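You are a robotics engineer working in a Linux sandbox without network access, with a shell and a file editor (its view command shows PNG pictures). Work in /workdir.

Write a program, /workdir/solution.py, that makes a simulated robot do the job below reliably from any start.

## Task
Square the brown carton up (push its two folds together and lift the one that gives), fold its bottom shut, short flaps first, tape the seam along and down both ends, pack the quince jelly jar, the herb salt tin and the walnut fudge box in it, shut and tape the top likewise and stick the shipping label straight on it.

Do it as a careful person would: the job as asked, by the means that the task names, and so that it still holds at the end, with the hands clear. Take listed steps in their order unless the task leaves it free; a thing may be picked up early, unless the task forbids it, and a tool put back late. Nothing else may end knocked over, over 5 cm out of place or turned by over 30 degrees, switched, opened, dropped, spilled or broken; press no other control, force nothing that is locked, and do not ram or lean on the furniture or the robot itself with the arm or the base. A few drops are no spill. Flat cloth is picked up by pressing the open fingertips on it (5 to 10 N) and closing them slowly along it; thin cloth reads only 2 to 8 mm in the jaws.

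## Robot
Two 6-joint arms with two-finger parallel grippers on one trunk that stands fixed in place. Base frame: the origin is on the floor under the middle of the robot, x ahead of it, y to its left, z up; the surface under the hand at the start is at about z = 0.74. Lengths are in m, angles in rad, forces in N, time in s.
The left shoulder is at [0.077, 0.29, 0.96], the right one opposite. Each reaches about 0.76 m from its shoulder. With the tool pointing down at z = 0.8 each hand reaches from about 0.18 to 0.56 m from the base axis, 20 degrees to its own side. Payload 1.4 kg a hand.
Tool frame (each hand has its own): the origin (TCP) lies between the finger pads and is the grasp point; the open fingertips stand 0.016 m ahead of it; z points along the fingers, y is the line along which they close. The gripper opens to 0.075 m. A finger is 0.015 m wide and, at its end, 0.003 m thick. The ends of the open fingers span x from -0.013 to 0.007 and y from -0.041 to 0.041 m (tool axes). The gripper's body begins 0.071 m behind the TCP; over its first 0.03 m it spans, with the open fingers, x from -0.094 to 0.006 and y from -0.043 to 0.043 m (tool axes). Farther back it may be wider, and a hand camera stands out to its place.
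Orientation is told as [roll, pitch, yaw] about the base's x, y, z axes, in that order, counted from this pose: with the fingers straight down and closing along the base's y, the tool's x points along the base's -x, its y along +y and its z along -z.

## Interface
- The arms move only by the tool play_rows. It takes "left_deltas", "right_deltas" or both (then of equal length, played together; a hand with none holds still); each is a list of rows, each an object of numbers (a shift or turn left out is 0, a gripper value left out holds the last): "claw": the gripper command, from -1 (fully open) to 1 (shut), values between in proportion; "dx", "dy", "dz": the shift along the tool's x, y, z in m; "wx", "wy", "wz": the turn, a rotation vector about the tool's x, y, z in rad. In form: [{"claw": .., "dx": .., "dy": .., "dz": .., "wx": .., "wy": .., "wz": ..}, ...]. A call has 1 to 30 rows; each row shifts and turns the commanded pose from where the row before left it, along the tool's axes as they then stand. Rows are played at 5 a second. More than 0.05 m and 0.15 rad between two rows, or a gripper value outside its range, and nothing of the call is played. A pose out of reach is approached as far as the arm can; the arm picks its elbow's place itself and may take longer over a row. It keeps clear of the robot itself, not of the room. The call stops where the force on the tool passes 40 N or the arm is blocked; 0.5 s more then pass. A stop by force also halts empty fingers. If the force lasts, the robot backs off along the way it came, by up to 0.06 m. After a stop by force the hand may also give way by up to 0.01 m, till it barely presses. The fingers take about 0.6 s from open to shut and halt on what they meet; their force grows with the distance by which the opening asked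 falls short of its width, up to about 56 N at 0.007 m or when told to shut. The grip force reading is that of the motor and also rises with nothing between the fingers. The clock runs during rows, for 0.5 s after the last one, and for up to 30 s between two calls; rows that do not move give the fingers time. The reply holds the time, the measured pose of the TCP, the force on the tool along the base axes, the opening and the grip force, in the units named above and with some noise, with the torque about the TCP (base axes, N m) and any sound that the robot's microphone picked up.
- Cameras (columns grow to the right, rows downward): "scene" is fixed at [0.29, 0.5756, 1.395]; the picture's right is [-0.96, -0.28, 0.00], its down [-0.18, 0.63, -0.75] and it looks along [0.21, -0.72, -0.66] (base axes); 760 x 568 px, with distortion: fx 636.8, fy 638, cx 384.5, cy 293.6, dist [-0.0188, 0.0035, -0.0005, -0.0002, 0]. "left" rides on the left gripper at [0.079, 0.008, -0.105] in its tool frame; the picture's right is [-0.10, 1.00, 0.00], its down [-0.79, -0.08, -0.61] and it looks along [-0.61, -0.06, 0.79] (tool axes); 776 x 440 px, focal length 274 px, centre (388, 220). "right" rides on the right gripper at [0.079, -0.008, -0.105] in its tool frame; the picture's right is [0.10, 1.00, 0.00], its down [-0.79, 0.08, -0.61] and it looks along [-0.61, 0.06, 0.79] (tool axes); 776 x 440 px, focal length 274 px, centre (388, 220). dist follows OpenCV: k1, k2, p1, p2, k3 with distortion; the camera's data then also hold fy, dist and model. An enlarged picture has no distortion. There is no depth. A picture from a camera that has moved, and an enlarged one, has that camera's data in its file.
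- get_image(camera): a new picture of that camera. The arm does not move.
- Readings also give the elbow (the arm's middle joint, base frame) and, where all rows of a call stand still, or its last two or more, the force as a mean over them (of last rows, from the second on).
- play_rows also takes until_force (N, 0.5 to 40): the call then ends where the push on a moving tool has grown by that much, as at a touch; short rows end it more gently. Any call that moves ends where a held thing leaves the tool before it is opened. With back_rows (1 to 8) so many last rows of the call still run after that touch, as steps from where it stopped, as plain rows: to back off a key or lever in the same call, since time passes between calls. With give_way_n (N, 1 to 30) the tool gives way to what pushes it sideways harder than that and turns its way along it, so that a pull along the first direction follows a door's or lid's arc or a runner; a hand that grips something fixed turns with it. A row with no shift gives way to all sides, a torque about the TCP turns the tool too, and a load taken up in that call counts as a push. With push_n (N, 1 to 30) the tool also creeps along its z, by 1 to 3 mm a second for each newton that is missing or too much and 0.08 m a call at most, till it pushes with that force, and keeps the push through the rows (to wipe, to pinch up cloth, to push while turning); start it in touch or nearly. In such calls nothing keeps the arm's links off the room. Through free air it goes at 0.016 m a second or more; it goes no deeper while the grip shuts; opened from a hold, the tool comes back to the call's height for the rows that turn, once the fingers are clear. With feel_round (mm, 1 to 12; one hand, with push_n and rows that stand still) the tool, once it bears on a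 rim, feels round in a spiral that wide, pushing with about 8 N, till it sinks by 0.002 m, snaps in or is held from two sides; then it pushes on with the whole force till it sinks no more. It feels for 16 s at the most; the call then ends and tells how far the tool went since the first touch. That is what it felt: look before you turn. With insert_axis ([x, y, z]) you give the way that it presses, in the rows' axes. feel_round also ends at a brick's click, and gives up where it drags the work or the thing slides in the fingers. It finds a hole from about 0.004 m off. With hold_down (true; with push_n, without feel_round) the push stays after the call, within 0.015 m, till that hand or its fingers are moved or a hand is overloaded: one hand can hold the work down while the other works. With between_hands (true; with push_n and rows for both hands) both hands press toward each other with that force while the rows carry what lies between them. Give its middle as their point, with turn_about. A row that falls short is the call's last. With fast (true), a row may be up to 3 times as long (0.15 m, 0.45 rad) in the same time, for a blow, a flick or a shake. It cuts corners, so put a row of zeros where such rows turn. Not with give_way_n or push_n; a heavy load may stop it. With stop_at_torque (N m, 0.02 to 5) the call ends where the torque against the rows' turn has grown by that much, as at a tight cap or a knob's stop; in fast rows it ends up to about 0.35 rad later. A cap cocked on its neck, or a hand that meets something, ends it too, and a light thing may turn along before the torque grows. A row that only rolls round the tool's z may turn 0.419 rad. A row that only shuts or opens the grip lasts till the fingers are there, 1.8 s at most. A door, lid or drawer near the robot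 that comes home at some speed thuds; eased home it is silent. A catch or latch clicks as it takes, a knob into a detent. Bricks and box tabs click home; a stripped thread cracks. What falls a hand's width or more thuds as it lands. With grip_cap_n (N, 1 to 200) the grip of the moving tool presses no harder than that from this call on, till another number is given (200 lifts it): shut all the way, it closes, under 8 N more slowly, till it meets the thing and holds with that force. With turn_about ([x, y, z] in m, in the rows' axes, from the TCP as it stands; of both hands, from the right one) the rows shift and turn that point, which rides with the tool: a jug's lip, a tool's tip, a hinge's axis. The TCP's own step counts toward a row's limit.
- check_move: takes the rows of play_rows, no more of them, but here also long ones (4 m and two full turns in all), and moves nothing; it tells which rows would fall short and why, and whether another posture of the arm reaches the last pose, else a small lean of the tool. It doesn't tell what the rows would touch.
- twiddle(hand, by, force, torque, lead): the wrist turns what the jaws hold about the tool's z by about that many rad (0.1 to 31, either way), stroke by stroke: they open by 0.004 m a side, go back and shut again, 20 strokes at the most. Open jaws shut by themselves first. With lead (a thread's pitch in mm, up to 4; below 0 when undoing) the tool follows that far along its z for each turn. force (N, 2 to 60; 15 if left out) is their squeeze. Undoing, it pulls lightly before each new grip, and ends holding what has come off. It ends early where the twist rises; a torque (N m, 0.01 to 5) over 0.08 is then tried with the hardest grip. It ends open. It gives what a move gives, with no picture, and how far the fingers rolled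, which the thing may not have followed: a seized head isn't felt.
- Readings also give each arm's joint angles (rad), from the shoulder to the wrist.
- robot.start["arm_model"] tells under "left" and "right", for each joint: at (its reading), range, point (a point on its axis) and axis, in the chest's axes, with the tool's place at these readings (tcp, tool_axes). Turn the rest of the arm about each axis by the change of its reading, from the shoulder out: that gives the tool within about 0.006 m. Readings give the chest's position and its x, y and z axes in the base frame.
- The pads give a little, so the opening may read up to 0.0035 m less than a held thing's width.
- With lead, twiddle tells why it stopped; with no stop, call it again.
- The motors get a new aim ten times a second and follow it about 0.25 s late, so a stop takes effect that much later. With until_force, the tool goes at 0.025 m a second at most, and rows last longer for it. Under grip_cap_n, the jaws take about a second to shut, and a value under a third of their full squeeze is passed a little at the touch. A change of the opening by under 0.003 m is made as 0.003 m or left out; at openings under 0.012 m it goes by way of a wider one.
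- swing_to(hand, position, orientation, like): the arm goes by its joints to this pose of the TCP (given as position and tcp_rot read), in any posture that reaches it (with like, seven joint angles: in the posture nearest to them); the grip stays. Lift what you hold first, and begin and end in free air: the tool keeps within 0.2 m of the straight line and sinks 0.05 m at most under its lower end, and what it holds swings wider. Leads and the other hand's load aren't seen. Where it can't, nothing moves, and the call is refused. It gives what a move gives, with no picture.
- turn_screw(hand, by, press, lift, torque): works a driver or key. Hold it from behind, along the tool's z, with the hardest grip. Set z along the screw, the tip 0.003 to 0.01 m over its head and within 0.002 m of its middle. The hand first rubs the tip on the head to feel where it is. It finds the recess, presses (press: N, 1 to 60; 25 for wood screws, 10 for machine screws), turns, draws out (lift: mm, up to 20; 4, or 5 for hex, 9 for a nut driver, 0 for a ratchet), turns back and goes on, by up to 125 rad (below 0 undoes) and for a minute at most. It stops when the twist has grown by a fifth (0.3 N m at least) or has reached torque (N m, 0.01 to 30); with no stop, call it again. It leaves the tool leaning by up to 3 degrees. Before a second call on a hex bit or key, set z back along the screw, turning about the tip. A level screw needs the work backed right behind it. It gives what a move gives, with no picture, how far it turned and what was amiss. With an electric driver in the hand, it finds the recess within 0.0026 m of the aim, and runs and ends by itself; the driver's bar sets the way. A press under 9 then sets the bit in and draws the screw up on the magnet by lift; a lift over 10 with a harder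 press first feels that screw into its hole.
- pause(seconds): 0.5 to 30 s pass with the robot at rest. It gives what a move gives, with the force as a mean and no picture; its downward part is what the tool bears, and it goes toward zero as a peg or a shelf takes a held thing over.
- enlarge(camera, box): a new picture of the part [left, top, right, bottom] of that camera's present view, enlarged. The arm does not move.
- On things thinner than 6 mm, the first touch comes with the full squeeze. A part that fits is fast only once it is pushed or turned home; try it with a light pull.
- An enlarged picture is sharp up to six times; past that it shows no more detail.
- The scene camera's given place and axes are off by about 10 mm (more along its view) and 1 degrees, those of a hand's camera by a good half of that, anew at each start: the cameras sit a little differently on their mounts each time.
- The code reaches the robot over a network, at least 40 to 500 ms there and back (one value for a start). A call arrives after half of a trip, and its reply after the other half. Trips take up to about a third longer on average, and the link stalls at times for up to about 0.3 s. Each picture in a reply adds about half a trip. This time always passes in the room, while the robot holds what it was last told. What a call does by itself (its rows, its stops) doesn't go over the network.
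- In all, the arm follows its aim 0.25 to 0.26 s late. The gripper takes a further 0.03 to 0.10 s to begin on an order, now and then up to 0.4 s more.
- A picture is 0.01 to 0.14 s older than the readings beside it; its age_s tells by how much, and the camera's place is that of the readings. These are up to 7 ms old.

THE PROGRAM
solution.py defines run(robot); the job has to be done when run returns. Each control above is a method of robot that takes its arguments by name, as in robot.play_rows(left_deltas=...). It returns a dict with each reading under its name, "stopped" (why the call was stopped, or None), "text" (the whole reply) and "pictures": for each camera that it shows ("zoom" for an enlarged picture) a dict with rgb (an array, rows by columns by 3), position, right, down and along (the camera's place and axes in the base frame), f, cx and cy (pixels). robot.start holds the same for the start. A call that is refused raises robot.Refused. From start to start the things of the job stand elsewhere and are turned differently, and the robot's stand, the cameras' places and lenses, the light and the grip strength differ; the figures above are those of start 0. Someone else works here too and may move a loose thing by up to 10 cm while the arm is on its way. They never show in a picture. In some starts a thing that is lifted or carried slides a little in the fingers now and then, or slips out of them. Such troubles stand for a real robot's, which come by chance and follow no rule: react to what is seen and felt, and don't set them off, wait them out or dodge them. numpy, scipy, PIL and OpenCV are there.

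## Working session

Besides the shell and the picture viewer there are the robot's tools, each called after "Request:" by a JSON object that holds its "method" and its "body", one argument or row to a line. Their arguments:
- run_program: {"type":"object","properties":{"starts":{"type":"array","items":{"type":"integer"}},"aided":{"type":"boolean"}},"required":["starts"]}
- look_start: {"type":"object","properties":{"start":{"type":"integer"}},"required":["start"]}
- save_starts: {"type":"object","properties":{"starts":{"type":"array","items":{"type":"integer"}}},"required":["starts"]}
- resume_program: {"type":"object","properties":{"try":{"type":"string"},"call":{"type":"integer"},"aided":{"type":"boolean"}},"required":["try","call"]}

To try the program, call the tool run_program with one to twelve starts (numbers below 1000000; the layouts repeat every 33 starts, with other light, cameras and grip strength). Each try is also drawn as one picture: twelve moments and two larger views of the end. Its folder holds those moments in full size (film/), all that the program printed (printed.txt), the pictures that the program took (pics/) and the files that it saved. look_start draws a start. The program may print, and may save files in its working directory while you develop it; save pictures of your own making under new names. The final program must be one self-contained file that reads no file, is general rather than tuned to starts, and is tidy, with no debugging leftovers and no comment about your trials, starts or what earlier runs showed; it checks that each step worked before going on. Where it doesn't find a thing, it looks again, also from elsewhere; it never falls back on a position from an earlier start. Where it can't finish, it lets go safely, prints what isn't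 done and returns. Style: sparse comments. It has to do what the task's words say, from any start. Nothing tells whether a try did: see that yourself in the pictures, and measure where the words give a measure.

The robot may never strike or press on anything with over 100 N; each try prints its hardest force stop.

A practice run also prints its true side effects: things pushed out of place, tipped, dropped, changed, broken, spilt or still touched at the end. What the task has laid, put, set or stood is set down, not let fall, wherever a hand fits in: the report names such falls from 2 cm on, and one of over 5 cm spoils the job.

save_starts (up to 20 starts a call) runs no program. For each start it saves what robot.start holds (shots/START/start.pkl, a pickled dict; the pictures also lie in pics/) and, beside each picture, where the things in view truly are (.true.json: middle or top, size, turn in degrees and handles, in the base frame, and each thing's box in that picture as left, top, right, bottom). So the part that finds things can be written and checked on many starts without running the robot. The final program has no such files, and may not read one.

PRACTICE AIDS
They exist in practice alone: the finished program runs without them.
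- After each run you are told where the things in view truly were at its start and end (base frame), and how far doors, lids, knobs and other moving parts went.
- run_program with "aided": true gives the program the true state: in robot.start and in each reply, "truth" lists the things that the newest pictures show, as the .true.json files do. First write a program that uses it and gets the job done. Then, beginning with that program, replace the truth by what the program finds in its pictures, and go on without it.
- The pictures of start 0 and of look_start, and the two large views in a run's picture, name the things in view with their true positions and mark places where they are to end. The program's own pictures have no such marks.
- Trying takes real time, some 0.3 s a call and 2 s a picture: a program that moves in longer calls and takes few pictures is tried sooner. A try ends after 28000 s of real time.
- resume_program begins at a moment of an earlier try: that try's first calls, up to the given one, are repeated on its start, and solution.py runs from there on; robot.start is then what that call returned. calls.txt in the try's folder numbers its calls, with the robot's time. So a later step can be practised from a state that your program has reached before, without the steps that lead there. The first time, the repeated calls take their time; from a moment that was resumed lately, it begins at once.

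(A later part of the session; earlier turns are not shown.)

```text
truly, at the start (base frame, m): brown carton middle [0.504, -0.198, 0.742], turned -99.0 degrees; quince jelly jar middle [0.449, 0.02, 0.777], turned -95.0 degrees; brown carton inside top [0.458, -0.191, 0.816], turned -99.0 degrees; herb salt tin middle [0.415, 0.137, 0.77], turned -98.0 degrees; walnut fudge box middle [0.325, 0.097, 0.758], turned 109.0 degrees; shipping label middle [0.553, 0.039, 0.815], turned -109.0 degrees; brown carton front bottom flap middle [0.415, -0.185, 0.742], turned to 0.0 degrees (shut 90.0, open 0.0); brown carton left bottom flap middle [0.424, -0.153, 0.748], turned to 0.0 degrees (shut 90.0, open 0.0); brown carton back bottom flap middle [0.394, -0.328, 0.751], turned to 0.0 degrees (shut 90.0, open 0.0); brown carton right bottom flap middle [0.393, -0.361, 0.744], turned to -0.0 degrees (shut 90.0, open 0.0); brown carton left wall middle [0.509, -0.166, 0.748], turned to 2.0 degrees (shut 90.0, open 0.0); brown carton back wall middle [0.483, -0.342, 0.751], turned to 178.0 degrees (shut 90.0, open 0.0); brown carton right wall middle [0.478, -0.374, 0.744], turned to 2.0 degrees (shut 90.0, open 0.0); brown carton left top flap middle [0.594, -0.179, 0.748], turned to 0.0 degrees (shut 90.0, open 0.0); brown carton front top flap middle [0.593, -0.212, 0.742], turned to 0.0 degrees (shut 90.0, open 0.0); brown carton back top flap middle [0.572, -0.355, 0.751], turned to 0.0 degrees (shut 90.0, open 0.0)
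truly, at the end (base frame, m): brown carton middle [0.436, -0.252, 0.795], turned 131.0 degrees; shipping label middle [0.465, -0.225, 0.85], turned -138.0 degrees; brown carton front top flap middle [0.463, -0.227, 0.848], turned to 90.3 degrees (shut 90.0, open 0.0); brown carton right top flap middle [0.445, -0.147, 0.844], turned to 89.9 degrees (shut 90.0, open 0.0); brown carton right wall middle [0.42, -0.12, 0.795], turned to 87.5 degrees (shut 90.0, open 0.0); brown carton back top flap middle [0.516, -0.174, 0.848], turned to 90.2 degrees (shut 90.0, open 0.0); brown carton left top flap middle [0.534, -0.254, 0.844], turned to 90.0 degrees (shut 90.0, open 0.0); brown carton front bottom flap middle [0.463, -0.227, 0.742], turned to 90.0 degrees (shut 90.0, open 0.0); brown carton left wall middle [0.56, -0.281, 0.795], turned to 87.5 degrees (shut 90.0, open 0.0); brown carton back wall middle [0.544, -0.15, 0.795], turned to 92.5 degrees (shut 90.0, open 0.0)
truly, parts that move: brown carton front bottom flap turns from 90 (shut) to 0 (open) degrees: 0 at the start, -17.7 to 90.3 on the way, 90 at the end; brown carton left bottom flap turns from 90 (shut) to 0 (open) degrees: 0 at the start, 0 to 144.1 on the way, 89.7 at the end; brown carton back bottom flap turns from 90 (shut) to 0 (open) degrees: 0 at the start, -15.7 to 90.4 on the way, 90 at the end; brown carton right bottom flap turns from 90 (shut) to 0 (open) degrees: -0 at the start, -0 to 145.6 on the way, 89.7 at the end; brown carton left wall turns from 90 (shut) to 0 (open) degrees: 2 at the start, 2 to 135 on the way, 87.5 at the end; brown carton back wall turns from 90 (shut) to 0 (open) degrees: 178 at the start, 45 to 178 on the way, 92.5 at the end; brown carton right wall turns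 from 90 (shut) to 0 (open) degrees: 2 at the start, 2 to 135 on the way, 87.5 at the end; brown carton left top flap turns from 90 (shut) to 0 (open) degrees: 0 at the start, -1.4 to 148.3 on the way, 90 at the end

start 200: the program ran to its end; ended at 629 s after 373 calls; force stops 0; side effects: none; picture: runs/098_start200/film.png
truly, at the start (base frame, m): brown carton middle [0.441, -0.183, 0.742], turned -95.0 degrees; quince jelly jar middle [0.452, 0.032, 0.777], turned -88.0 degrees; brown carton inside top [0.394, -0.178, 0.816], turned -95.0 degrees; herb salt tin middle [0.469, 0.134, 0.77], turned -97.0 degrees; walnut fudge box middle [0.365, 0.072, 0.758], turned -101.0 degrees; shipping label middle [0.55, 0.042, 0.815], turned -82.0 degrees; brown carton left bottom flap middle [0.358, -0.142, 0.748], turned to 0.0 degrees (shut 90.0, open 0.0); brown carton front bottom flap middle [0.351, -0.174, 0.742], turned to 0.0 degrees (shut 90.0, open 0.0); brown carton left wall middle [0.444, -0.15, 0.748], turned to 2.0 degrees (shut 90.0, open 0.0); brown carton back bottom flap middle [0.337, -0.319, 0.751], turned to 0.0 degrees (shut 90.0, open 0.0); brown carton right bottom flap middle [0.338, -0.351, 0.744], turned to -0.0 degrees (shut 90.0, open 0.0); brown carton back wall middle [0.427, -0.327, 0.751], turned to 178.0 degrees (shut 90.0, open 0.0); brown carton left top flap middle [0.529, -0.158, 0.748], turned to 0.0 degrees (shut 90.0, open 0.0); brown carton right wall middle [0.424, -0.36, 0.744], turned to 2.0 degrees (shut 90.0, open 0.0); brown carton front top flap middle [0.53, -0.191, 0.742], turned to 0.0 degrees (shut 90.0, open 0.0); brown carton back top flap middle [0.517, -0.335, 0.751], turned to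 0.0 degrees (shut 90.0, open 0.0)
truly, at the end (base frame, m): brown carton middle [0.275, -0.392, 0.795], turned 144.0 degrees; quince jelly jar middle [0.389, 0.202, 0.777], turned -117.0 degrees; herb salt tin middle [0.469, 0.134, 0.77], turned -97.0 degrees; walnut fudge box middle [0.328, 0.103, 0.758], turned -40.0 degrees; shipping label middle [0.55, 0.042, 0.815], turned -82.0 degrees; brown carton right top flap middle [0.229, -0.269, 0.881], turned to 0.9 degrees (shut 90.0, open 0.0); brown carton back top flap middle [0.356, -0.268, 0.885], turned to 0.9 degrees (shut 90.0, open 0.0); brown carton front top flap middle [0.275, -0.392, 0.885], turned to 0.8 degrees (shut 90.0, open 0.0); brown carton right wall middle [0.229, -0.268, 0.795], turned to 87.5 degrees (shut 90.0, open 0.0); brown carton left top flap middle [0.404, -0.393, 0.881], turned to -1.2 degrees (shut 90.0, open 0.0); brown carton back wall middle [0.357, -0.268, 0.795], turned to 92.5 degrees (shut 90.0, open 0.0); brown carton left wall middle [0.403, -0.392, 0.795], turned to 87.5 degrees (shut 90.0, open 0.0); brown carton back bottom flap middle [0.335, -0.298, 0.742], turned to 90.3 degrees (shut 90.0, open 0.0); brown carton left bottom flap middle [0.372, -0.372, 0.746], turned to 90.0 degrees (shut 90.0, open 0.0)
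truly, parts that move: brown carton left bottom flap turns from 90 (shut) to 0 (open) degrees: 0 at the start, 0 to 145.3 on the way, 90 at the end; brown carton front bottom flap turns from 90 (shut) to 0 (open) degrees: 0 at the start, -19.4 to 90.3 on the way, 90.3 at the end; brown carton left wall turns from 90 (shut) to 0 (open) degrees: 2 at the start, 2 to 135 on the way, 87.5 at the end; brown carton back bottom flap turns from 90 (shut) to 0 (open) degrees: 0 at the start, -16.2 to 90.3 on the way, 90.3 at the end; brown carton right bottom flap turns from 90 (shut) to 0 (open) degrees: -0 at the start, -0 to 146.8 on the way, 90 at the end; brown carton back wall turns from 90 (shut) to 0 (open) degrees: 178 at the start, 45 to 178 on the way, 92.5 at the end; brown carton left top flap turns from 90 (shut) to 0 (open) degrees: 0 at the start, -1.4 to 0 on the way, -1.2 at the end; brown carton right wall turns from 90 (shut) to 0 (open) degrees: 2 at the start, 2 to 135 on the way, 87.5 at the end

start 201: the program ran to its end; ended at 1077 s after 634 calls; force stops 0; side effects: none; picture: runs/098_start201/film.png
truly, at the start (base frame, m): brown carton middle [0.445, -0.167, 0.742], turned -90.0 degrees; quince jelly jar middle [0.446, 0.01, 0.777], turned -90.0 degrees; brown carton inside top [0.398, -0.167, 0.816], turned -90.0 degrees; herb salt tin middle [0.446, 0.11, 0.77], turned -90.0 degrees; walnut fudge box middle [0.317, 0.093, 0.758], turned 64.0 degrees; shipping label middle [0.559, 0.05, 0.815], turned -90.0 degrees; brown carton back bottom flap middle [0.355, -0.312, 0.751], turned to 0.0 degrees (shut 90.0, open 0.0); brown carton front bottom flap middle [0.355, -0.167, 0.742], turned to 0.0 degrees (shut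 90.0, open 0.0); brown carton left bottom flap middle [0.359, -0.135, 0.748], turned to 0.0 degrees (shut 90.0, open 0.0); brown carton back wall middle [0.445, -0.312, 0.751], turned to 178.0 degrees (shut 90.0, open 0.0); brown carton left wall middle [0.445, -0.135, 0.748], turned to 2.0 degrees (shut 90.0, open 0.0); brown carton back top flap middle [0.535, -0.312, 0.751], turned to 0.0 degrees (shut 90.0, open 0.0); brown carton front top flap middle [0.536, -0.167, 0.742], turned to 0.0 degrees (shut 90.0, open 0.0); brown carton left top flap middle [0.532, -0.135, 0.748], turned to 0.0 degrees (shut 90.0, open 0.0); red tape gun middle [0.464, -0.54, 0.769], turned 0.0 degrees
truly, at the end (base frame, m): brown carton middle [0.43, -0.253, 0.795], turned 130.0 degrees; shipping label middle [0.513, -0.184, 0.85], turned -142.0 degrees; brown carton front top flap middle [0.459, -0.23, 0.848], turned to 90.2 degrees (shut 90.0, open 0.0); brown carton right top flap middle [0.441, -0.149, 0.844], turned to 90.0 degrees (shut 90.0, open 0.0); brown carton right wall middle [0.417, -0.122, 0.795], turned to 87.7 degrees (shut 90.0, open 0.0); brown carton back top flap middle [0.512, -0.177, 0.848], turned to 90.3 degrees (shut 90.0, open 0.0); brown carton left top flap middle [0.53, -0.258, 0.844], turned to 90.0 degrees (shut 90.0, open 0.0); brown carton left wall middle [0.555, -0.285, 0.795], turned to 87.7 degrees (shut 90.0, open 0.0); brown carton back wall middle [0.541, -0.153, 0.795], turned to 92.3 degrees (shut 90.0, open 0.0); brown carton back bottom flap middle [0.512, -0.177, 0.742], turned to 90.0 degrees (shut 90.0, open 0.0)
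truly, parts that move: brown carton back bottom flap turns from 90 (shut) to 0 (open) degrees: 0 at the start, -16 to 90.4 on the way, 90 at the end; brown carton front bottom flap turns from 90 (shut) to 0 (open) degrees: 0 at the start, -17.8 to 90.3 on the way, 90 at the end; brown carton left bottom flap turns from 90 (shut) to 0 (open) degrees: 0 at the start, 0 to 146.8 on the way, 89.7 at the end; brown carton back wall turns from 90 (shut) to 0 (open) degrees: 178 at the start, 45 to 178 on the way, 92.3 at the end; brown carton left wall turns from 90 (shut) to 0 (open) degrees: 2 at the start, 2 to 135 on the way, 87.7 at the end; brown carton back top flap turns from 90 (shut) to 0 (open) degrees: 0 at the start, -0.5 to 90.3 on the way, 90.3 at the end; brown carton front top flap turns from 90 (shut) to 0 (open) degrees: 0 at the start, -1.6 to 90.3 on the way, 90.2 at the end; brown carton left top flap turns from 90 (shut) to 0 (open) degrees: 0 at the start, -1.4 to 147.7 on the way, 90 at the end

start 204: the program ran to its end; ended at 740 s after 469 calls; force stops 0; side effects: none; picture: runs/098_start204/film.png
truly, at the start (base frame, m): quince jelly jar middle [0.498, 0.165, 0.777], turned -102.0 degrees; brown carton inside top [0.462, -0.016, 0.816], turned -117.0 degrees; herb salt tin middle [0.504, 0.246, 0.77], turned -82.0 degrees; walnut fudge box middle [0.386, 0.179, 0.758], turned -61.0 degrees; shipping label middle [0.625, 0.173, 0.815], turned -104.0 degrees; brown carton back bottom flap middle [0.357, -0.125, 0.751], turned to 0.0 degrees (shut 90.0, open 0.0); brown carton right bottom flap middle [0.346, -0.156, 0.744], turned to -0.0 degrees (shut 90.0, open 0.0); brown carton front bottom flap middle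 [0.424, 0.004, 0.742], turned to 0.0 degrees (shut 90.0, open 0.0); brown carton left bottom flap middle [0.442, 0.031, 0.748], turned to 0.0 degrees (shut 90.0, open 0.0); brown carton back wall middle [0.438, -0.166, 0.751], turned to 178.0 degrees (shut 90.0, open 0.0); brown carton right wall middle [0.423, -0.195, 0.744], turned to 2.0 degrees (shut 90.0, open 0.0); brown carton left wall middle [0.519, -0.008, 0.748], turned to 2.0 degrees (shut 90.0, open 0.0); label stand middle [0.654, 0.166, 0.777], turned -104.0 degrees; brown carton back top flap middle [0.518, -0.207, 0.751], turned to 0.0 degrees (shut 90.0, open 0.0); brown carton right top flap middle [0.499, -0.235, 0.744], turned to -0.0 degrees (shut 90.0, open 0.0); brown carton front top flap middle [0.584, -0.078, 0.742], turned to 0.0 degrees (shut 90.0, open 0.0)
truly, at the end (base frame, m): brown carton middle [0.499, -0.116, 0.866], turned 133.0 degrees; quince jelly jar middle [0.498, 0.165, 0.777], turned -102.0 degrees; brown carton inside top [0.445, -0.167, 0.914], turned 133.0 degrees; herb salt tin middle [0.504, 0.246, 0.77], turned -82.0 degrees; walnut fudge box middle [0.386, 0.179, 0.758], turned -61.0 degrees; shipping label middle [0.625, 0.173, 0.815], turned -104.0 degrees; brown carton back bottom flap middle [0.398, -0.206, 0.954], turned to 21.6 degrees (shut 90.0, open 0.0); brown carton back wall middle [0.388, -0.215, 0.866], turned to 91.3 degrees (shut 90.0, open 0.0); brown carton right bottom flap middle [0.396, -0.115, 0.919], turned to 85.4 degrees (shut 90.0, open 0.0); brown carton left bottom flap middle [0.492, -0.216, 0.918], turned to 87.0 degrees (shut 90.0, open 0.0); brown carton front bottom flap middle [0.483, -0.131, 0.949], turned to 37.5 degrees (shut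 90.0, open 0.0); brown carton right wall middle [0.371, -0.087, 0.866], turned to 88.7 degrees (shut 90.0, open 0.0); brown carton back top flap middle [0.389, -0.214, 0.776], turned to 1.0 degrees (shut 90.0, open 0.0); brown carton left wall middle [0.516, -0.244, 0.866], turned to 88.7 degrees (shut 90.0, open 0.0); brown carton right top flap middle [0.372, -0.087, 0.78], turned to 0.6 degrees (shut 90.0, open 0.0); brown carton left top flap middle [0.517, -0.245, 0.78], turned to -1.1 degrees (shut 90.0, open 0.0)
truly, parts that move: brown carton back bottom flap turns from 90 (shut) to 0 (open) degrees: 0 at the start, -16 to 57.6 on the way, 21.6 at the end; brown carton right bottom flap turns from 90 (shut) to 0 (open) degrees: -0 at the start, -0 to 145.8 on the way, 85.4 at the end; brown carton front bottom flap turns from 90 (shut) to 0 (open) degrees: 0 at the start, -16.5 to 79.3 on the way, 37.5 at the end; brown carton left bottom flap turns from 90 (shut) to 0 (open) degrees: 0 at the start, 0 to 140.9 on the way, 87 at the end; brown carton back wall turns from 90 (shut) to 0 (open) degrees: 178 at the start, 45 to 178 on the way, 91.3 at the end; brown carton right wall turns from 90 (shut) to 0 (open) degrees: 2 at the start, 2 to 135 on the way, 88.7 at the end; brown carton left wall turns from 90 (shut) to 0 (open) degrees: 2 at the start, 2 to 135 on the way, 88.7 at the end; brown carton back top flap turns from 90 (shut) to 0 (open) degrees: 0 at the start, -1.3 to 1.1 on the way, 1 at the end

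start 205: the program ran to its end; ended at 1096 s after 630 calls; force stops 0; side effects: none; picture: runs/098_start205/film.png
truly, at the start (base frame, m): brown carton middle [0.436, -0.164, 0.742], turned -112.0 degrees; quince jelly jar middle [0.376, 0.045, 0.777], turned -97.0 degrees; brown carton inside top [0.392, -0.147, 0.816], turned -112.0 degrees; herb salt tin middle [0.426, 0.15, 0.77], turned -55.0 degrees; walnut fudge box middle [0.309, 0.15, 0.758], turned 83.0 degrees; shipping label middle [0.548, 0.061, 0.815], turned -106.0 degrees; brown carton front bottom flap middle [0.353, -0.131, 0.742], turned to 0.0 degrees (shut 90.0, open 0.0); brown carton left bottom flap middle [0.368, -0.102, 0.748], turned to 0.0 degrees (shut 90.0, open 0.0); brown carton back bottom flap middle [0.299, -0.265, 0.751], turned to 0.0 degrees (shut 90.0, open 0.0); brown carton left wall middle [0.448, -0.134, 0.748], turned to 2.0 degrees (shut 90.0, open 0.0); brown carton right bottom flap middle [0.29, -0.297, 0.744], turned to -0.0 degrees (shut 90.0, open 0.0); brown carton back wall middle [0.382, -0.299, 0.751], turned to 178.0 degrees (shut 90.0, open 0.0); brown carton right wall middle [0.37, -0.329, 0.744], turned to 2.0 degrees (shut 90.0, open 0.0); brown carton left top flap middle [0.528, -0.166, 0.748], turned to 0.0 degrees (shut 90.0, open 0.0); brown carton front top flap middle [0.52, -0.198, 0.742], turned to 0.0 degrees (shut 90.0, open 0.0); brown carton back top flap middle [0.466, -0.332, 0.751], turned to 0.0 degrees (shut 90.0, open 0.0)
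truly, at the end (base frame, m): brown carton middle [0.43, -0.252, 0.795], turned 132.0 degrees; shipping label middle [0.513, -0.174, 0.85], turned -140.0 degrees; brown carton front top flap middle [0.458, -0.227, 0.848], turned to 90.2 degrees (shut 90.0, open 0.0); brown carton right top flap middle [0.438, -0.148, 0.844], turned to 90.0 degrees (shut 90.0, open 0.0); brown carton right wall middle [0.413, -0.121, 0.795], turned to 88.7 degrees (shut 90.0, open 0.0); brown carton back top flap middle [0.511, -0.174, 0.848], turned to 90.3 degrees (shut 90.0, open 0.0); brown carton left top flap middle [0.531, -0.253, 0.844], turned to 90.0 degrees (shut 90.0, open 0.0); brown carton back wall middle [0.538, -0.15, 0.795], turned to 91.3 degrees (shut 90.0, open 0.0); brown carton left wall middle [0.556, -0.28, 0.795], turned to 88.7 degrees (shut 90.0, open 0.0)
truly, parts that move: brown carton front bottom flap turns from 90 (shut) to 0 (open) degrees: 0 at the start, -19.1 to 90.3 on the way, 90 at the end; brown carton left bottom flap turns from 90 (shut) to 0 (open) degrees: 0 at the start, -0.7 to 143.6 on the way, 89.9 at the end; brown carton back bottom flap turns from 90 (shut) to 0 (open) degrees: 0 at the start, -15.2 to 90.4 on the way, 90.1 at the end; brown carton left wall turns from 90 (shut) to 0 (open) degrees: 2 at the start, 2 to 135 on the way, 88.7 at the end; brown carton right bottom flap turns from 90 (shut) to 0 (open) degrees: -0 at the start, -0.5 to 144.9 on the way, 89.7 at the end; brown carton back wall turns from 90 (shut) to 0 (open) degrees: 178 at the start, 45 to 178 on the way, 91.3 at the end; brown carton right wall turns from 90 (shut) to 0 (open) degrees: 2 at the start, 2 to 135 on the way, 88.7 at the end; brown carton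 left top flap turns from 90 (shut) to 0 (open) degrees: 0 at the start, -1.2 to 144.1 on the way, 90 at the end

start 207: the program ran to its end; ended at 1089 s after 677 calls; force stops 0; side effects: none; picture: runs/098_start207/film.png
truly, at the start (base frame, m): brown carton middle [0.469, -0.104, 0.742], turned -73.0 degrees; quince jelly jar middle [0.448, 0.169, 0.777], turned -86.0 degrees; brown carton inside top [0.424, -0.118, 0.816], turned -73.0 degrees; herb salt tin middle [0.439, 0.277, 0.77], turned -107.0 degrees; walnut fudge box middle [0.339, 0.168, 0.758], turned 47.0 degrees; shipping label middle [0.557, 0.213, 0.815], turned -127.0 degrees; brown carton left bottom flap middle [0.377, -0.098, 0.748], turned to 0.0 degrees (shut 90.0, open 0.0); brown carton front bottom flap middle [0.383, -0.13, 0.742], turned to 0.0 degrees (shut 90.0, open 0.0); brown carton left wall middle [0.46, -0.073, 0.748], turned to 2.0 degrees (shut 90.0, open 0.0); brown carton back bottom flap middle [0.424, -0.269, 0.751], turned to 0.0 degrees (shut 90.0, open 0.0); brown carton back wall middle [0.51, -0.243, 0.751], turned to 178.0 degrees (shut 90.0, open 0.0); brown carton left top flap middle [0.543, -0.049, 0.748], turned to 0.0 degrees (shut 90.0, open 0.0); brown carton front top flap middle [0.556, -0.079, 0.742], turned to 0.0 degrees (shut 90.0, open 0.0); brown carton back top flap middle [0.597, -0.218, 0.751], turned to 0.0 degrees (shut 90.0, open 0.0); red tape gun middle [0.469, -0.437, 0.769], turned 23.0 degrees
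truly, at the end (base frame, m): brown carton middle [0.431, -0.25, 0.795], turned 133.0 degrees; shipping label middle [0.514, -0.172, 0.85], turned -137.0 degrees; brown carton front top flap middle [0.458, -0.225, 0.848], turned to 90.2 degrees (shut 90.0, open 0.0); brown carton right top flap middle [0.438, -0.147, 0.844], turned to 90.0 degrees (shut 90.0, open 0.0); brown carton right wall middle [0.412, -0.12, 0.795], turned to 88.9 degrees (shut 90.0, open 0.0); brown carton back top flap middle [0.511, -0.172, 0.848], turned to 90.3 degrees (shut 90.0, open 0.0); brown carton left top flap middle [0.532, -0.25, 0.844], turned to 90.0 degrees (shut 90.0, open 0.0); brown carton front bottom flap middle [0.458, -0.225, 0.742], turned to 90.0 degrees (shut 90.0, open 0.0); brown carton left wall middle [0.558, -0.276, 0.795], turned to 88.9 degrees (shut 90.0, open 0.0); brown carton back wall middle [0.538, -0.147, 0.795], turned to 91.1 degrees (shut 90.0, open 0.0); red tape gun middle [0.473, -0.438, 0.769], turned 23.0 degrees
truly, parts that move: brown carton left bottom flap turns from 90 (shut) to 0 (open) degrees: 0 at the start, -0.1 to 141.7 on the way, 89.7 at the end; brown carton front bottom flap turns from 90 (shut) to 0 (open) degrees: 0 at the start, -18.7 to 90.3 on the way, 90 at the end; brown carton left wall turns from 90 (shut) to 0 (open) degrees: 2 at the start, 2 to 135 on the way, 88.9 at the end; brown carton back bottom flap turns from 90 (shut) to 0 (open) degrees: 0 at the start, -15.9 to 90.4 on the way, 90.1 at the end; brown carton back wall turns from 90 (shut) to 0 (open) degrees: 178 at the start, 45 to 178 on the way, 91.1 at the end; brown carton left top flap turns from 90 (shut) to 0 (open) degrees: 0 at the start, -1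 to 144.1 on the way, 90 at the end; brown carton front top flap turns from 90 (shut) to 0 (open) degrees: 0 at the start, -1 to 90.4 on the way, 90.2 at the end; brown carton back top flap turns from 90 (shut) to 0 (open) degrees: 0 at the start, -0.2 to 90.3 on the way, 90.3 at the end

start 211: the program ran to its end; ended at 945 s after 609 calls; force stops 0; side effects: none; picture: runs/098_start211/film.png
truly, at the start (base frame, m): brown carton middle [0.44, -0.147, 0.742], turned -117.0 degrees; quince jelly jar middle [0.431, 0.08, 0.777], turned -86.0 degrees; brown carton inside top [0.397, -0.126, 0.816], turned -117.0 degrees; herb salt tin middle [0.446, 0.167, 0.77], turned -89.0 degrees; walnut fudge box middle [0.323, 0.119, 0.758], turned -41.0 degrees; shipping label middle [0.547, 0.043, 0.815], turned -81.0 degrees; brown carton back bottom flap middle [0.294, -0.236, 0.751], turned to 0.0 degrees (shut 90.0, open 0.0); brown carton front bottom flap middle [0.359, -0.107, 0.742], turned to 0.0 degrees (shut 90.0, open 0.0); brown carton left bottom flap middle [0.377, -0.079, 0.748], turned to 0.0 degrees (shut 90.0, open 0.0); brown carton right bottom flap middle [0.283, -0.267, 0.744], turned to -0.0 degrees (shut 90.0, open 0.0); brown carton back wall middle [0.375, -0.277, 0.751], turned to 178.0 degrees (shut 90.0, open 0.0); brown carton left wall middle [0.454, -0.118, 0.748], turned to 2.0 degrees (shut 90.0, open 0.0); brown carton right wall middle [0.36, -0.306, 0.744], turned to 2.0 degrees (shut 90.0, open 0.0); brown carton back top flap middle [0.455, -0.317, 0.751], turned to 0.0 degrees (shut 90.0, open 0.0); brown carton left top flap middle [0.531, -0.156, 0.748], turned to 0.0 degrees (shut 90.0, open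 0.0); brown carton front top flap middle [0.52, -0.187, 0.742], turned to 0.0 degrees (shut 90.0, open 0.0)
truly, at the end (base frame, m): brown carton middle [0.434, -0.25, 0.795], turned 132.0 degrees; shipping label middle [0.521, -0.179, 0.85], turned -140.0 degrees; brown carton front top flap middle [0.462, -0.225, 0.848], turned to 90.2 degrees (shut 90.0, open 0.0); brown carton right top flap middle [0.443, -0.147, 0.844], turned to 90.0 degrees (shut 90.0, open 0.0); brown carton right wall middle [0.418, -0.119, 0.795], turned to 89.0 degrees (shut 90.0, open 0.0); brown carton back top flap middle [0.516, -0.173, 0.848], turned to 90.3 degrees (shut 90.0, open 0.0); brown carton left top flap middle [0.535, -0.252, 0.844], turned to 90.0 degrees (shut 90.0, open 0.0); brown carton front bottom flap middle [0.462, -0.225, 0.742], turned to 90.0 degrees (shut 90.0, open 0.0); brown carton left wall middle [0.56, -0.279, 0.795], turned to 89.0 degrees (shut 90.0, open 0.0); brown carton back wall middle [0.544, -0.149, 0.795], turned to 91.0 degrees (shut 90.0, open 0.0)
truly, parts that move: brown carton back bottom flap turns from 90 (shut) to 0 (open) degrees: 0 at the start, -16.3 to 90.3 on the way, 90.1 at the end; brown carton front bottom flap turns from 90 (shut) to 0 (open) degrees: 0 at the start, -19.5 to 90.3 on the way, 90 at the end; brown carton left bottom flap turns from 90 (shut) to 0 (open) degrees: 0 at the start, -0.8 to 145.1 on the way, 89.9 at the end; brown carton right bottom flap turns from 90 (shut) to 0 (open) degrees: -0 at the start, -0 to 143.6 on the way, 89.7 at the end; brown carton back wall turns from 90 (shut) to 0 (open) degrees: 178 at the start, 45 to 178 on the way, 91 at the end; brown carton left wall turns from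 90 (shut) to 0 (open) degrees: 2 at the start, 2 to 135 on the way, 89 at the end; brown carton right wall turns from 90 (shut) to 0 (open) degrees: 2 at the start, 2 to 135 on the way, 89 at the end; brown carton back top flap turns from 90 (shut) to 0 (open) degrees: 0 at the start, -0.4 to 90.3 on the way, 90.3 at the end

start 212: the program ran to its end; ended at 1029 s after 626 calls; force stops 0; side effects: none; picture: runs/098_start212/film.png
truly, at the start (base frame, m): brown carton middle [0.438, -0.075, 0.742], turned -79.0 degrees; quince jelly jar middle [0.455, 0.098, 0.777], turned -113.0 degrees; brown carton inside top [0.391, -0.083, 0.816], turned -79.0 degrees; herb salt tin middle [0.482, 0.192, 0.77], turned -78.0 degrees; walnut fudge box middle [0.341, 0.183, 0.758], turned -23.0 degrees; shipping label middle [0.593, 0.167, 0.815], turned -99.0 degrees; brown carton front bottom flap middle [0.349, -0.091, 0.742], turned to 0.0 degrees (shut 90.0, open 0.0); brown carton left bottom flap middle [0.347, -0.059, 0.748], turned to 0.0 degrees (shut 90.0, open 0.0); brown carton back bottom flap middle [0.376, -0.234, 0.751], turned to 0.0 degrees (shut 90.0, open 0.0); brown carton right bottom flap middle [0.386, -0.265, 0.744], turned to -0.0 degrees (shut 90.0, open 0.0); brown carton left wall middle [0.431, -0.043, 0.748], turned to 2.0 degrees (shut 90.0, open 0.0); brown carton back wall middle [0.464, -0.217, 0.751], turned to 178.0 degrees (shut 90.0, open 0.0); brown carton right wall middle [0.471, -0.249, 0.744], turned to 2.0 degrees (shut 90.0, open 0.0); brown carton left top flap middle [0.516, -0.026, 0.748], turned to 0.0 degrees (shut 90.0, open 0.0); brown carton front top flap middle [0.526, -0.058, 0.742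], turned to 0.0 degrees (shut 90.0, open 0.0); brown carton back top flap middle [0.553, -0.2, 0.751], turned to 0.0 degrees (shut 90.0, open 0.0)
truly, at the end (base frame, m): brown carton middle [0.432, -0.253, 0.795], turned 133.0 degrees; shipping label middle [0.516, -0.179, 0.85], turned -138.0 degrees; brown carton front top flap middle [0.459, -0.228, 0.848], turned to 90.2 degrees (shut 90.0, open 0.0); brown carton right top flap middle [0.439, -0.15, 0.844], turned to 89.9 degrees (shut 90.0, open 0.0); brown carton right wall middle [0.413, -0.123, 0.795], turned to 88.4 degrees (shut 90.0, open 0.0); brown carton back top flap middle [0.512, -0.175, 0.848], turned to 90.1 degrees (shut 90.0, open 0.0); brown carton left top flap middle [0.532, -0.254, 0.844], turned to 89.9 degrees (shut 90.0, open 0.0); brown carton front bottom flap middle [0.459, -0.228, 0.742], turned to 90.0 degrees (shut 90.0, open 0.0); brown carton back wall middle [0.539, -0.15, 0.795], turned to 91.6 degrees (shut 90.0, open 0.0); brown carton left wall middle [0.558, -0.28, 0.795], turned to 88.4 degrees (shut 90.0, open 0.0); red tape gun middle [0.453, -0.442, 0.769], turned -15.0 degrees
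truly, parts that move: brown carton front bottom flap turns from 90 (shut) to 0 (open) degrees: 0 at the start, -16.3 to 90.2 on the way, 90 at the end; brown carton left bottom flap turns from 90 (shut) to 0 (open) degrees: 0 at the start, 0 to 143.6 on the way, 89.7 at the end; brown carton back bottom flap turns from 90 (shut) to 0 (open) degrees: 0 at the start, -17.1 to 90.4 on the way, 90 at the end; brown carton right bottom flap turns from 90 (shut) to 0 (open) degrees: -0 at the start, -0 to 147.5 on the way, 89.7 at the end; brown carton left wall turns from 90 (shut) to 0 (open) degrees: 2 at the start, 2 to 135 on the way, 88.4 at the end; brown carton back wall turns from 90 (shut) to 0 (open) degrees: 178 at the start, 45 to 178 on the way, 91.6 at the end; brown carton right wall turns from 90 (shut) to 0 (open) degrees: 2 at the start, 2 to 135 on the way, 88.4 at the end; brown carton left top flap turns from 90 (shut) to 0 (open) degrees: 0 at the start, -1.4 to 148.3 on the way, 89.9 at the end

start 217: the program ran to its end; ended at 1094 s after 717 calls; force stops 0; side effects: none; picture: runs/098_start217/film.png
truly, at the start (base frame, m): brown carton middle [0.467, -0.061, 0.742], turned -87.0 degrees; quince jelly jar middle [0.457, 0.126, 0.777], turned -108.0 degrees; brown carton inside top [0.42, -0.063, 0.816], turned -87.0 degrees; herb salt tin middle [0.437, 0.228, 0.77], turned -90.0 degrees; walnut fudge box middle [0.331, 0.201, 0.758], turned -79.0 degrees; shipping label middle [0.564, 0.148, 0.815], turned -81.0 degrees; brown carton front bottom flap middle [0.377, -0.065, 0.742], turned to 0.0 degrees (shut 90.0, open 0.0); brown carton left bottom flap middle [0.379, -0.032, 0.748], turned to 0.0 degrees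 (shut 90.0, open 0.0); brown carton back bottom flap middle [0.384, -0.21, 0.751], turned to 0.0 degrees (shut 90.0, open 0.0); brown carton left wall middle [0.465, -0.028, 0.748], turned to 2.0 degrees (shut 90.0, open 0.0); brown carton back wall middle [0.474, -0.205, 0.751], turned to 178.0 degrees (shut 90.0, open 0.0); brown carton left top flap middle [0.552, -0.024, 0.748], turned to 0.0 degrees (shut 90.0, open 0.0); brown carton front top flap middle [0.557, -0.056, 0.742], turned to 0.0 degrees (shut 90.0, open 0.0); brown carton back top flap middle [0.564, -0.201, 0.751], turned to 0.0 degrees (shut 90.0, open 0.0); red tape gun middle [0.513, -0.381, 0.769], turned -3.0 degrees; label stand middle [0.593, 0.152, 0.777], turned -81.0 degrees
truly, at the end (base frame, m): brown carton middle [0.433, -0.253, 0.795], turned 133.0 degrees; walnut fudge box middle [0.509, -0.176, 0.765], turned 133.0 degrees; shipping label middle [0.516, -0.18, 0.85], turned -138.0 degrees; brown carton front top flap middle [0.46, -0.228, 0.848], turned to 90.2 degrees (shut 90.0, open 0.0); brown carton right top flap middle [0.439, -0.15, 0.844], turned to 89.9 degrees (shut 90.0, open 0.0); brown carton right wall middle [0.413, -0.124, 0.795], turned to 89.0 degrees (shut 90.0, open 0.0); brown carton back top flap middle [0.513, -0.175, 0.848], turned to 90.1 degrees (shut 90.0, open 0.0); brown carton left top flap middle [0.534, -0.253, 0.844], turned to 89.9 degrees (shut 90.0, open 0.0); brown carton right bottom flap middle [0.439, -0.15, 0.745], turned to 89.7 degrees (shut 90.0, open 0.0); brown carton left wall middle [0.56, -0.279, 0.795], turned to 89.0 degrees (shut 90.0, open 0.0); brown carton back wall middle [0.54, -0.15, 0.795], turned to 91.0 degrees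 (shut 90.0, open 0.0)
truly, parts that move: brown carton front bottom flap turns from 90 (shut) to 0 (open) degrees: 0 at the start, -19.3 to 90.3 on the way, 90 at the end; brown carton left bottom flap turns from 90 (shut) to 0 (open) degrees: 0 at the start, -0.5 to 144.7 on the way, 89.7 at the end; brown carton back bottom flap turns from 90 (shut) to 0 (open) degrees: 0 at the start, -15.8 to 90.4 on the way, 90.1 at the end; brown carton left wall turns from 90 (shut) to 0 (open) degrees: 2 at the start, 2 to 135 on the way, 89 at the end; brown carton back wall turns from 90 (shut) to 0 (open) degrees: 178 at the start, 45 to 178 on the way, 91 at the end; brown carton left top flap turns from 90 (shut) to 0 (open) degrees: 0 at the start, -1.4 to 151 on the way, 89.9 at the end; brown carton front top flap turns from 90 (shut) to 0 (open) degrees: 0 at the start, -0.1 to 90.4 on the way, 90.2 at the end; brown carton back top flap turns from 90 (shut) to 0 (open) degrees: 0 at the start, -0.8 to 90.1 on the way, 90.1 at the end
```

```bash
cd /workdir; for s in 169 175 176 181 200 201 204 205 207 211 212 217; do echo "== $s"; grep -h "HITCH\|BAD\|SHORT\|stopped\|FAILED\|thud" runs/098_start$s/log.txt | grep -v "(HITCH" | cut -c1-190 | head -14; done
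```

```text
== 169
  SHORT 160 square_up next_step left hand out of reach, approached as far as the arm can
  TEXT 276 heard: thud / stopped in row 30 (right hand): the held thing left the tool; the commanded pose is now the measured one
[276 469s] HITCH the arm was stopped (stopped in row 30 (right hand): the held thing left the tool; the commanded pose is now the measured one)
Starting afresh, since the arm was stopped (stopped in row 30 (right hand): the held thing left the tool; the commanded pose is now the measured one).
[298 512s] HITCH the right hand finds no way to swing the tape gun round
  SHORT 306 move let_be right hand out of reach, approached as far as the arm can
  SHORT 307 move let_be right hand out of reach, approached as far as the arm can
[311 532s] HITCH the right hand finds no way to swing the tape gun round
  SHORT 319 move let_be right hand out of reach, approached as far as the arm can
  SHORT 320 move let_be right hand out of reach, approached as far as the arm can
[324 547s] HITCH the right hand finds no way to swing the tape gun round
  SHORT 332 move let_be right hand out of reach, approached as far as the arm can
[336 562s] HITCH the right hand finds no way to swing the tape gun round
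FAILED 4 the right hand finds no way to swing the tape gun round
== 175
  TEXT 130 stopped in row 4 (right hand): the held thing left the tool; the commanded pose is now the measured one
  SHORT 161 move square_up right hand out of reach, approached as far as the arm can
  SHORT 162 move square_up right hand out of reach, approached as far as the arm can
== 176
== 181
[100 205s] open_up [ 501 -243  794] yaw=-97 up=0.00 wall=44.1  | err=[ 1.2  6.9 -1.2] rot=[-0.   0.1 -0.6] wall-1.0 fb-11 slr:0.60/2.4 BAD
[104 215s] stand_up? [ 501 -243  794] yaw=-97 up=0.00 wall=44.1  | err=[-2.5  5.3 -1.6] rot=[-0.   0.1  0.7] wall-1.5 fb-7 slr:0.59/2.0 BAD
[275 487s] HITCH the tape does not run all the way
[362 626s] HITCH the tape does not run all the way
[447 764s] HITCH the tape does not run all the way
== 200
[340 550s] HITCH the carton is not to be seen as it should stand
FAILED 4 the carton is not to be seen as it should stand
== 201
  TEXT 354 stopped in row 5 (left hand): the held thing left the tool; the commanded pose is now the measured one
[354 604s] HITCH the arm was stopped (stopped in row 5 (left hand): the held thing left the tool; the commanded pose is now the measured one)
Starting afresh, since the arm was stopped (stopped in row 5 (left hand): the held thing left the tool; the commanded pose is now the measured one).
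== 204
[87 163s] open_up [486 -82 792] yaw=-117 up=-0.00 wall=41.9  | err=[ 0.7  7.3 -1.7] rot=[ 0.  -0.  -0.5] wall-1.2 fb-9 slr:0.57/1.7 BAD
[91 171s] stand_up? [486 -82 792] yaw=-117 up=-0.00 wall=41.9  | err=[ 2.   5.8 -2.1] rot=[ 0.  -0.   0.5] wall-1.7 fb-10 slr:0.59/1.7 BAD
  TEXT 93 stopped in row 4 (right hand): the held thing left the tool; the commanded pose is now the measured one
[188 314s] HITCH a long flap does not bend
  SHORT 196 move let_be right hand out of reach, approached as far as the arm can
  SHORT 217 sweep travel left hand out of reach, approached as far as the arm can
[217 355s] HITCH the left hand fell short
  SHORT 219 press let_be left hand out of reach, approached as far as the arm can
  SHORT 220 press let_be left hand out of reach, approached as far as the arm can
  SHORT 221 press let_be left hand out of reach, approached as far as the arm can
  SHORT 222 press let_be left hand out of reach, approached as far as the arm can
  SHORT 223 grip let_go left hand out of reach, approached as far as the arm can
  SHORT 224 grip let_go left hand out of reach, approached as far as the arm can
  SHORT 225 grip let_go left hand out of reach, approached as far as the arm can
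== 205
[106 228s] open_up [ 423 -208  794] yaw=-110 up=-0.00 wall=43.5  | err=[ 0.6  6.  -1.3] rot=[-0.  -0.1  0.3] wall-1.1 fb-10 slr:0.48/2.2 slrr:0.56/2.0 BAD
== 207
== 211
== 212
== 217
  TEXT 98 stopped in row 3 (right hand): the held thing left the tool; the commanded pose is now the measured one
[278 428s] HITCH the tape does not run all the way
  SHORT 370 grip let_go right hand out of reach, approached as far as the arm can
```

```bash
cd /workdir; python tmp/t60.py '098_*' 2>&1 | cut -c1-220
```

```text
098 175 z 899 l 108   0 -77 r -109    0  -80  | l in=[0.25 0.67 0.69] F=[-13.9, -2.4] | r in=[ 0.73 -0.4   0.55] F=[-12.8, -11.0] | 0.44 - 1
098 176 z 900 l 112  -5 -82 r -112    1  -81  | l in=[ 0.32 -0.71  0.63] F=[-13.6, -7.9] | r in=[0.46 0.75 0.48] F=[-11.7, -7.5] | -0.91 U 1
098 181 z 900 l 110  -2 -79 r -109    0  -80  | l in=[ 0.33 -0.7   0.63] F=[-13.7, -1.8] | r in=[ 0.7  -0.54  0.47] F=[-8.0, -11.9] | -0.99 U 1
098 201 z 876 l 114  21  75 r -106   25   80  | l in=[ 0.31 -0.7   0.64] F=[-14.5, -6.6] | r in=[ 0.71 -0.47  0.53] F=[-9.9, -12.6] | -0.98 U 1
098 205 z 901 l 109  -2 -80 r -111   -1  -79  | l in=[-0.04 -0.8   0.6 ] F=[-13.0, -1.5] | r in=[ 0.67 -0.49  0.56] F=[-13.4, -10.9] | -0.94 U 1
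098 207 z 902 l 111  -4 -82 r -111   -3  -81  | l in=[ 0.34 -0.7   0.63] F=[-13.7, -4.2] | r in=[0.4  0.77 0.5 ] F=[-10.4, -11.6] | 0.34 - 1
098 211 z 900 l 112  -1 -82 r -110    0  -81  | l in=[ 0.12 -0.82  0.56] F=[-13.5, -1.9] | r in=[ 0.66 -0.47  0.58] F=[-13.6, -11.9] | -0.94 U 1
098 212 z 898 l 111  -2 -79 r -111   -1  -78  | l in=[ 0.36 -0.71  0.61] F=[-14.9, -2.1] | r in=[ 0.64 -0.51  0.58] F=[-12.1, -12.3] | -0.94 U 1
098 217 z 898 l 109  -3 -80 r -111   -2  -82  | l in=[ 0.36 -0.71  0.61] F=[-14.0, -2.0] | r in=[0.49 0.67 0.56] F=[-9.5, -13.5] | -0.84 U 1
```

```bash
cd /workdir; grep -n "MARK ready0" runs/098_start200/log.txt; awk '/MARK ready0/{f=1} f' runs/098_start200/log.txt | cut -c1-230 | head -70
```

```text
60:MARK ready0 call 279
MARK ready0 call 279
   280 [-135.  -48.   84.    0.    0.] at [-134    1  -48] w 21.7 F [-6. -3. -2.] 
   281 [-120.5  -48.    84.     1.5    0. ] at [-120   -2  -47] w 21.7 F [-7. -3. -1.] 
  TEXT 282 heard: rip
   282 [-120.5  -48.    84.     5.5    0.5] at [-124   -2  -46] w 21.7 F [-10.  -2.  -3.] 
  TEXT 283 heard: rip
   283 [-120.5  -35.    84.     5.5    0.8] at [-124   -2  -31] w 21.7 F [-6. -0. -8.] 
  TEXT 284 heard: rip
   284 [-120.5  -22.    84.     5.5    0.8] at [-124   -2  -19] w 21.7 F [-5.  0. -8.] 
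  TEXT 285 heard: rip
   285 [-120.5   -8.    84.     5.5    0.8] at [-119   -6    3] w 21.7 F [-2.  2. -4.] 
   286 [-120.5   -8.    84.     1.5    0.5] at [-115   -6    2] w 21.7 F [ 1.  1. -5.] 
   287 [-118.5    6.    84.     1.5    0.3] at [-108   -2    8] w 21.7 F [ 3.  3. -7.] 
   288 [-110.     9.    83.     1.5   -0.5] at [-90  -4  10] w 21.7 F [-4. -3. -0.] 
  TEXT 289 heard: rip
   289 [-110.     8.4   82.     2.7   -5. ] at [-88  -4  12] w 21.7 F [-5. -1.  4.] 
   290 [-110.     9.    82.     1.    -0.5] at [-91  -1  10] w 21.7 F [-0. -1. -5.] 
   291 [-97.  13.  80.   1.   0.] at [-84  -1  14] w 21.7 F [-5. -3. -1.] 
   292 [-97.   12.   80.    0.5  -6. ] at [-87   0  12] w 21.7 F [-3. -1.  5.] 
  TEXT 293 heard: rip
   293 [-70.   12.   74.    0.5  -6. ] at [-71   0  11] w 21.7 F [-3. -2.  4.] 
  TEXT 299 heard: rip
   299 [ 0.  12.  56.   0.5 -6. ] at [ 6 -4 10] w 21.7 F [-1. -3.  3.] 
  TEXT 300 heard: rip
   300 [50.  12.  48.   0.5 -6. ] at [52 -6 11] w 21.7 F [-1. -1.  5.] 
  TEXT 301 heard: rip
   301 [98.  12.  43.   0.5 -6. ] at [101  -5  11] w 21.7 F [-2.  2. -1.] 
   302 [100.   12.   42.    0.5  -2. ] at [110  -7   7] w 21.7 F [ 1. -1. -1.] 
   303 [110.    8.4  42.    0.   -1.5] at [117  -3   1] w 21.7 F [-4.  3. -7.] 
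   304 [110.    8.4  42.   -1.8  -5. ] at [116   0  -2] w 21.7 F [-0.  2. -4.] 
   305 [111.   9.  41.   0.  -1.] at [114  -2   6] w 21.7 F [-1.  1. -2.] 
   306 [121.5   3.   39.    0.   -0.3] at [122  -2   1] w 21.7 F [-0. -0. -1.] 
   307 [120.5  -9.   36.   -1.   -0.3] at [118   1  -9] w 21.7 F [ 0.  0. -1.] 
  TEXT 308 heard: rip
   308 [120.5  -9.   36.   -5.5  -0.5] at [118   0  -8] w 21.7 F [ 3. -0. -2.] 
  TEXT 309 heard: rip
   309 [120.5 -22.   31.   -5.5  -0.8] at [118   3 -24] w 21.7 F [ 5. -0. -2.] 
   310 [120.5 -33.   30.   -5.5  -0.8] at [117   3 -32] w 21.7 F [ 5. -1. -2.] 
  TEXT 311 heard: rip
   311 [120.5 -43.   30.   -5.5  -0.8] at [117   2 -41] w 21.7 F [ 5. -1. -1.] 
   312 [120.5 -46.   38.   -4.5  -0.3] at [116  -1 -41] w 21.7 F [ 4. -0. -6.] 
  TEXT 313 heard: rip
   313 [120.5 -46.   44.   -4.5  -0.3] at [117   0 -42] w 21.7 F [ 5. -1. -7.] 
  TEXT 314 heard: snap
   314 [120.5 -46.   50.   -4.5  -0.3] at [117   0 -42] w 21.7 F [ 6.  1. -7.] 
   315 [120.5 -46.   50.    0.    0. ] at [119   0 -43] w 21.7 F [ 0. -1. -7.] 
   316 [145.5 -46.   50.    0.    0. ] at [144   0 -47] w 21.7 F [-3.  2. -7.] 
[317 501s] (cut) [ 443 -171  866] yaw=134 up=-1.00 wall=87.6 bb=90 fb=90 lb=90 rb=90 l:[ 64 -56   3] e=[3 5 3] r:[145  -2 -47] e=[-1  0 -1]
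[320 504s] (lifted) [ 438 -148  886] yaw=133 up=-0.98 wall=87.6 bb=90 fb=90 lb=90 rb=90 l:[ 64 -55   4] e=[1 2 0] r:[120  12 -89] e=[-2  0  0]
[322 510s] (left gone) [ 308 -330  795] yaw=144 up=-1.00 wall=92.5  l:[ 411 -432  268] e=[0 1 2] r:[ 129 -235   26] e=[ 2 -2  1]
[329 526s] put_down gun at [ 355 -660] moved [1 1] err [6.  1.1] 1.0 tilt 0 1
[340 550s] HITCH the carton is not to be seen as it should stand
[341 550s] (HITCH the carton is not to be seen as it should stand) [ 308 -330  795] yaw=144 up=-1.00 wall=92.5  l:[ 412 -433  271] e=[ 1 -1  6] r:[-222  293  -33] e=[0 3 2]
Starting afresh, since the carton is not to be seen as it should stand.
FAILED 4 the carton is not to be seen as it should stand
```

```bash
cd /workdir; awk '/MARK ready0/{f=1} f' runs/098_start181/log.txt | cut -c1-200 | head -62
```

```text
MARK ready0 call 221
   222 [-135.  -48.   84.    0.    0.] at [-132    1  -46] w 21.8 F [-5. -2. -2.] 
   223 [-120.5  -48.    84.     1.5    0. ] at [-122   -2  -44] w 21.8 F [-7. -3. -2.] 
  TEXT 224 heard: rip
   224 [-120.5  -48.    84.     5.5    0.5] at [-125   -3  -43] w 21.8 F [-8. -0. -3.] 
  TEXT 225 heard: rip
   225 [-120.5  -35.    84.     5.5    0.8] at [-125   -3  -30] w 21.8 F [-5.  1. -8.] 
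  TEXT 226 heard: rip
   226 [-120.5  -22.    84.     5.5    0.8] at [-125   -2  -19] w 21.8 F [-6. -0. -8.] 
  TEXT 227 heard: rip
   227 [-120.5   -8.    84.     5.5    0.8] at [-117   -9    7] w 21.8 F [-1.  3. -3.] 
  TEXT 228 heard: rip
   228 [-120.5   -8.    84.     1.5    0.5] at [-72 -12   8] w 21.8 F [ 2.  1. -2.] 
   229 [-118.5    6.    84.     1.5    0.3] at [-85  -5   9] w 21.8 F [ 4.  3. -8.] 
   230 [-110.     9.    83.     1.5   -0.5] at [-85  -1   9] w 21.8 F [-6. -2. -0.] 
  TEXT 231 heard: rip
   231 [-110.     8.4   82.     2.7   -5. ] at [-84  -3  10] w 21.8 F [-4. -2.  4.] 
   232 [-110.     9.    82.     1.    -0.5] at [-87   1   8] w 21.8 F [-0. -0. -5.] 
   233 [-97.  13.  80.   1.   0.] at [-85  -3  16] w 21.8 F [-4. -3. -1.] 
   234 [-97.   12.   80.    0.5  -6. ] at [-88   0  10] w 21.8 F [-2. -1.  3.] 
  TEXT 235 heard: rip
   235 [-70.   12.   74.    0.5  -6. ] at [-70   1  11] w 21.8 F [-2. -2.  4.] 
  TEXT 241 heard: rip
   241 [ 0.  12.  56.   0.5 -6. ] at [ 6 -4 11] w 21.8 F [-1. -3.  3.] 
  TEXT 242 heard: rip
   242 [50.  12.  48.   0.5 -6. ] at [53 -5 13] w 21.8 F [-2. -1.  3.] 
  TEXT 243 heard: rip
   243 [98.  12.  43.   0.5 -6. ] at [101  -5  13] w 21.8 F [-3.  2. -2.] 
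   244 [100.   12.   42.    0.5  -2. ] at [108  -6  10] w 21.8 F [ 0. -0. -1.] 
   245 [110.    8.4  42.    0.   -1.5] at [117  -4   3] w 21.8 F [-2.  1. -5.] 
   246 [110.    8.4  42.   -1.8  -5. ] at [115   1  -2] w 21.8 F [ 0.  1. -3.] 
   247 [111.   9.  41.   0.  -1.] at [114  -3   6] w 21.8 F [-1.  0. -2.] 
   248 [121.5   3.   39.    0.   -0.3] at [122  -3   1] w 21.8 F [-0. -0. -1.] 
  TEXT 249 heard: rip
   249 [120.5  -9.   36.   -1.   -0.3] at [117   3 -10] w 21.8 F [ 1.  0. -2.] 
   250 [120.5  -9.   36.   -5.5  -0.5] at [117   0  -7] w 21.8 F [ 4. -1. -1.] 
  TEXT 251 heard: rip
   251 [120.5 -22.   31.   -5.5  -0.8] at [116   4 -20] w 21.8 F [ 4. -1. -1.] 
   252 [120.5 -33.   30.   -5.5  -0.8] at [116   3 -30] w 21.8 F [ 4. -1. -1.] 
  TEXT 253 heard: rip
   253 [120.5 -43.   30.   -5.5  -0.8] at [116   4 -39] w 21.8 F [ 5. -1. -2.] 
   254 [120.5 -46.   38.   -4.5  -0.3] at [116   1 -39] w 21.8 F [ 4.  1. -6.] 
   255 [120.5 -46.   44.   -4.5  -0.3] at [116   1 -41] w 21.8 F [ 4.  0. -7.] 
  TEXT 256 heard: snap
   256 [120.5 -46.   50.   -4.5  -0.3] at [116   1 -42] w 21.8 F [ 6.  0. -6.] 
   257 [120.5 -46.   50.    0.    0. ] at [118   2 -44] w 21.8 F [ 1.  0. -8.] 
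   258 [145.5 -46.   50.    0.    0. ] at [145  -1 -45] w 21.8 F [-4.  3. -6.] 
[259 460s] (cut) [ 442 -171  866] yaw=136 up=-1.00 wall=87.4 bb=90 fb=90 lb=90 rb=90 l:[ 60 -60   4] e=[0 3 4] r:[146  -6 -45] e=[ 0 -1  1]
[262 464s] (lifted) [ 443 -164  866] yaw=136 up=-1.00 wall=87.4 bb=90 fb=90 lb=90 rb=90 l:[ 71 -63  34] e=[2 3 1] r:[142   1 -45] e=[-1 -1  1]
[264 469s] (left gone) [ 443 -164  866] yaw=136 up=-1.00 wall=87.4 bb=90 fb=90 lb=90 rb=90 l:[ 451 -157  196] e=[1 1 2] r:[143   1 -44] e=[ 0 -1  2]
[271 487s] put_down gun at [ 359 -663] moved [ 1 -1] err [-2.9  1. ] 0.4 tilt 0 1
[273 487s] taped [ 443 -164  866] yaw=136 up=-1.00 wall=87.4 bb=90 fb=90 lb=90 rb=90 | err=[0.5 0.3 0. ] rot=[-0.   0.  -0.7] wall+0.5  sl:0.75/2.0 
  tape sl 1.0
  tape sl 0.16666666666666666
[275 487s] HITCH the tape does not run all the way
[276 487s] (HITCH the tape does not run all the way) [ 443 -164  866] yaw=136 up=-1.00 wall=87.4 bb=90 fb=90 lb=90 rb=90 l:[ 453 -158  193] e=[ 3  0 -1] r:[-294  462 -105] e=[-2 -2  2]
Starting afresh, since the tape does not run all the way.
[287 506s] persist [ 443 -164  866] yaw=136 up=-1.00 wall=87.4 bb=90 fb=90 lb=90 rb=90 | err=[1.  0.6 0.1] rot=[-0.   0.  -0.4] wall-0.0  slr:0.71/1.7 
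[291 513s] hold_shut? [ 443 -164  866] yaw=136 up=-1.00 wall=87.4 bb=90 fb=90 lb=90 rb=90 | err=[0.8 0.4 0.1] rot=[-0.   0.  -0.4] wall+0.1  slr:0.78/1.7 
[294 520s] (pressed) [ 449 -169  866] yaw=136 up=-1.00 wall=87.4 bb=90 fb=90 lb=90 rb=90 l:[60 -1  4] e=[13 -1  4] r:[ 80 205 153] e=[-2 -1 -1]
[297 520s] hold_shut [ 449 -169  866] yaw=136 up=-1.00 wall=87.4 bb=90 fb=90 lb=90 rb=90 | err=[1.  0.1 0.1] rot=[-0.   0.  -0.6] wall+0.1  slr:0.73/1.9 
[299 527s] pick_up gun at [ 360 -664] moved [ 1 -1] err [-2.4  0.1] 0.3 tilt 0 1
```

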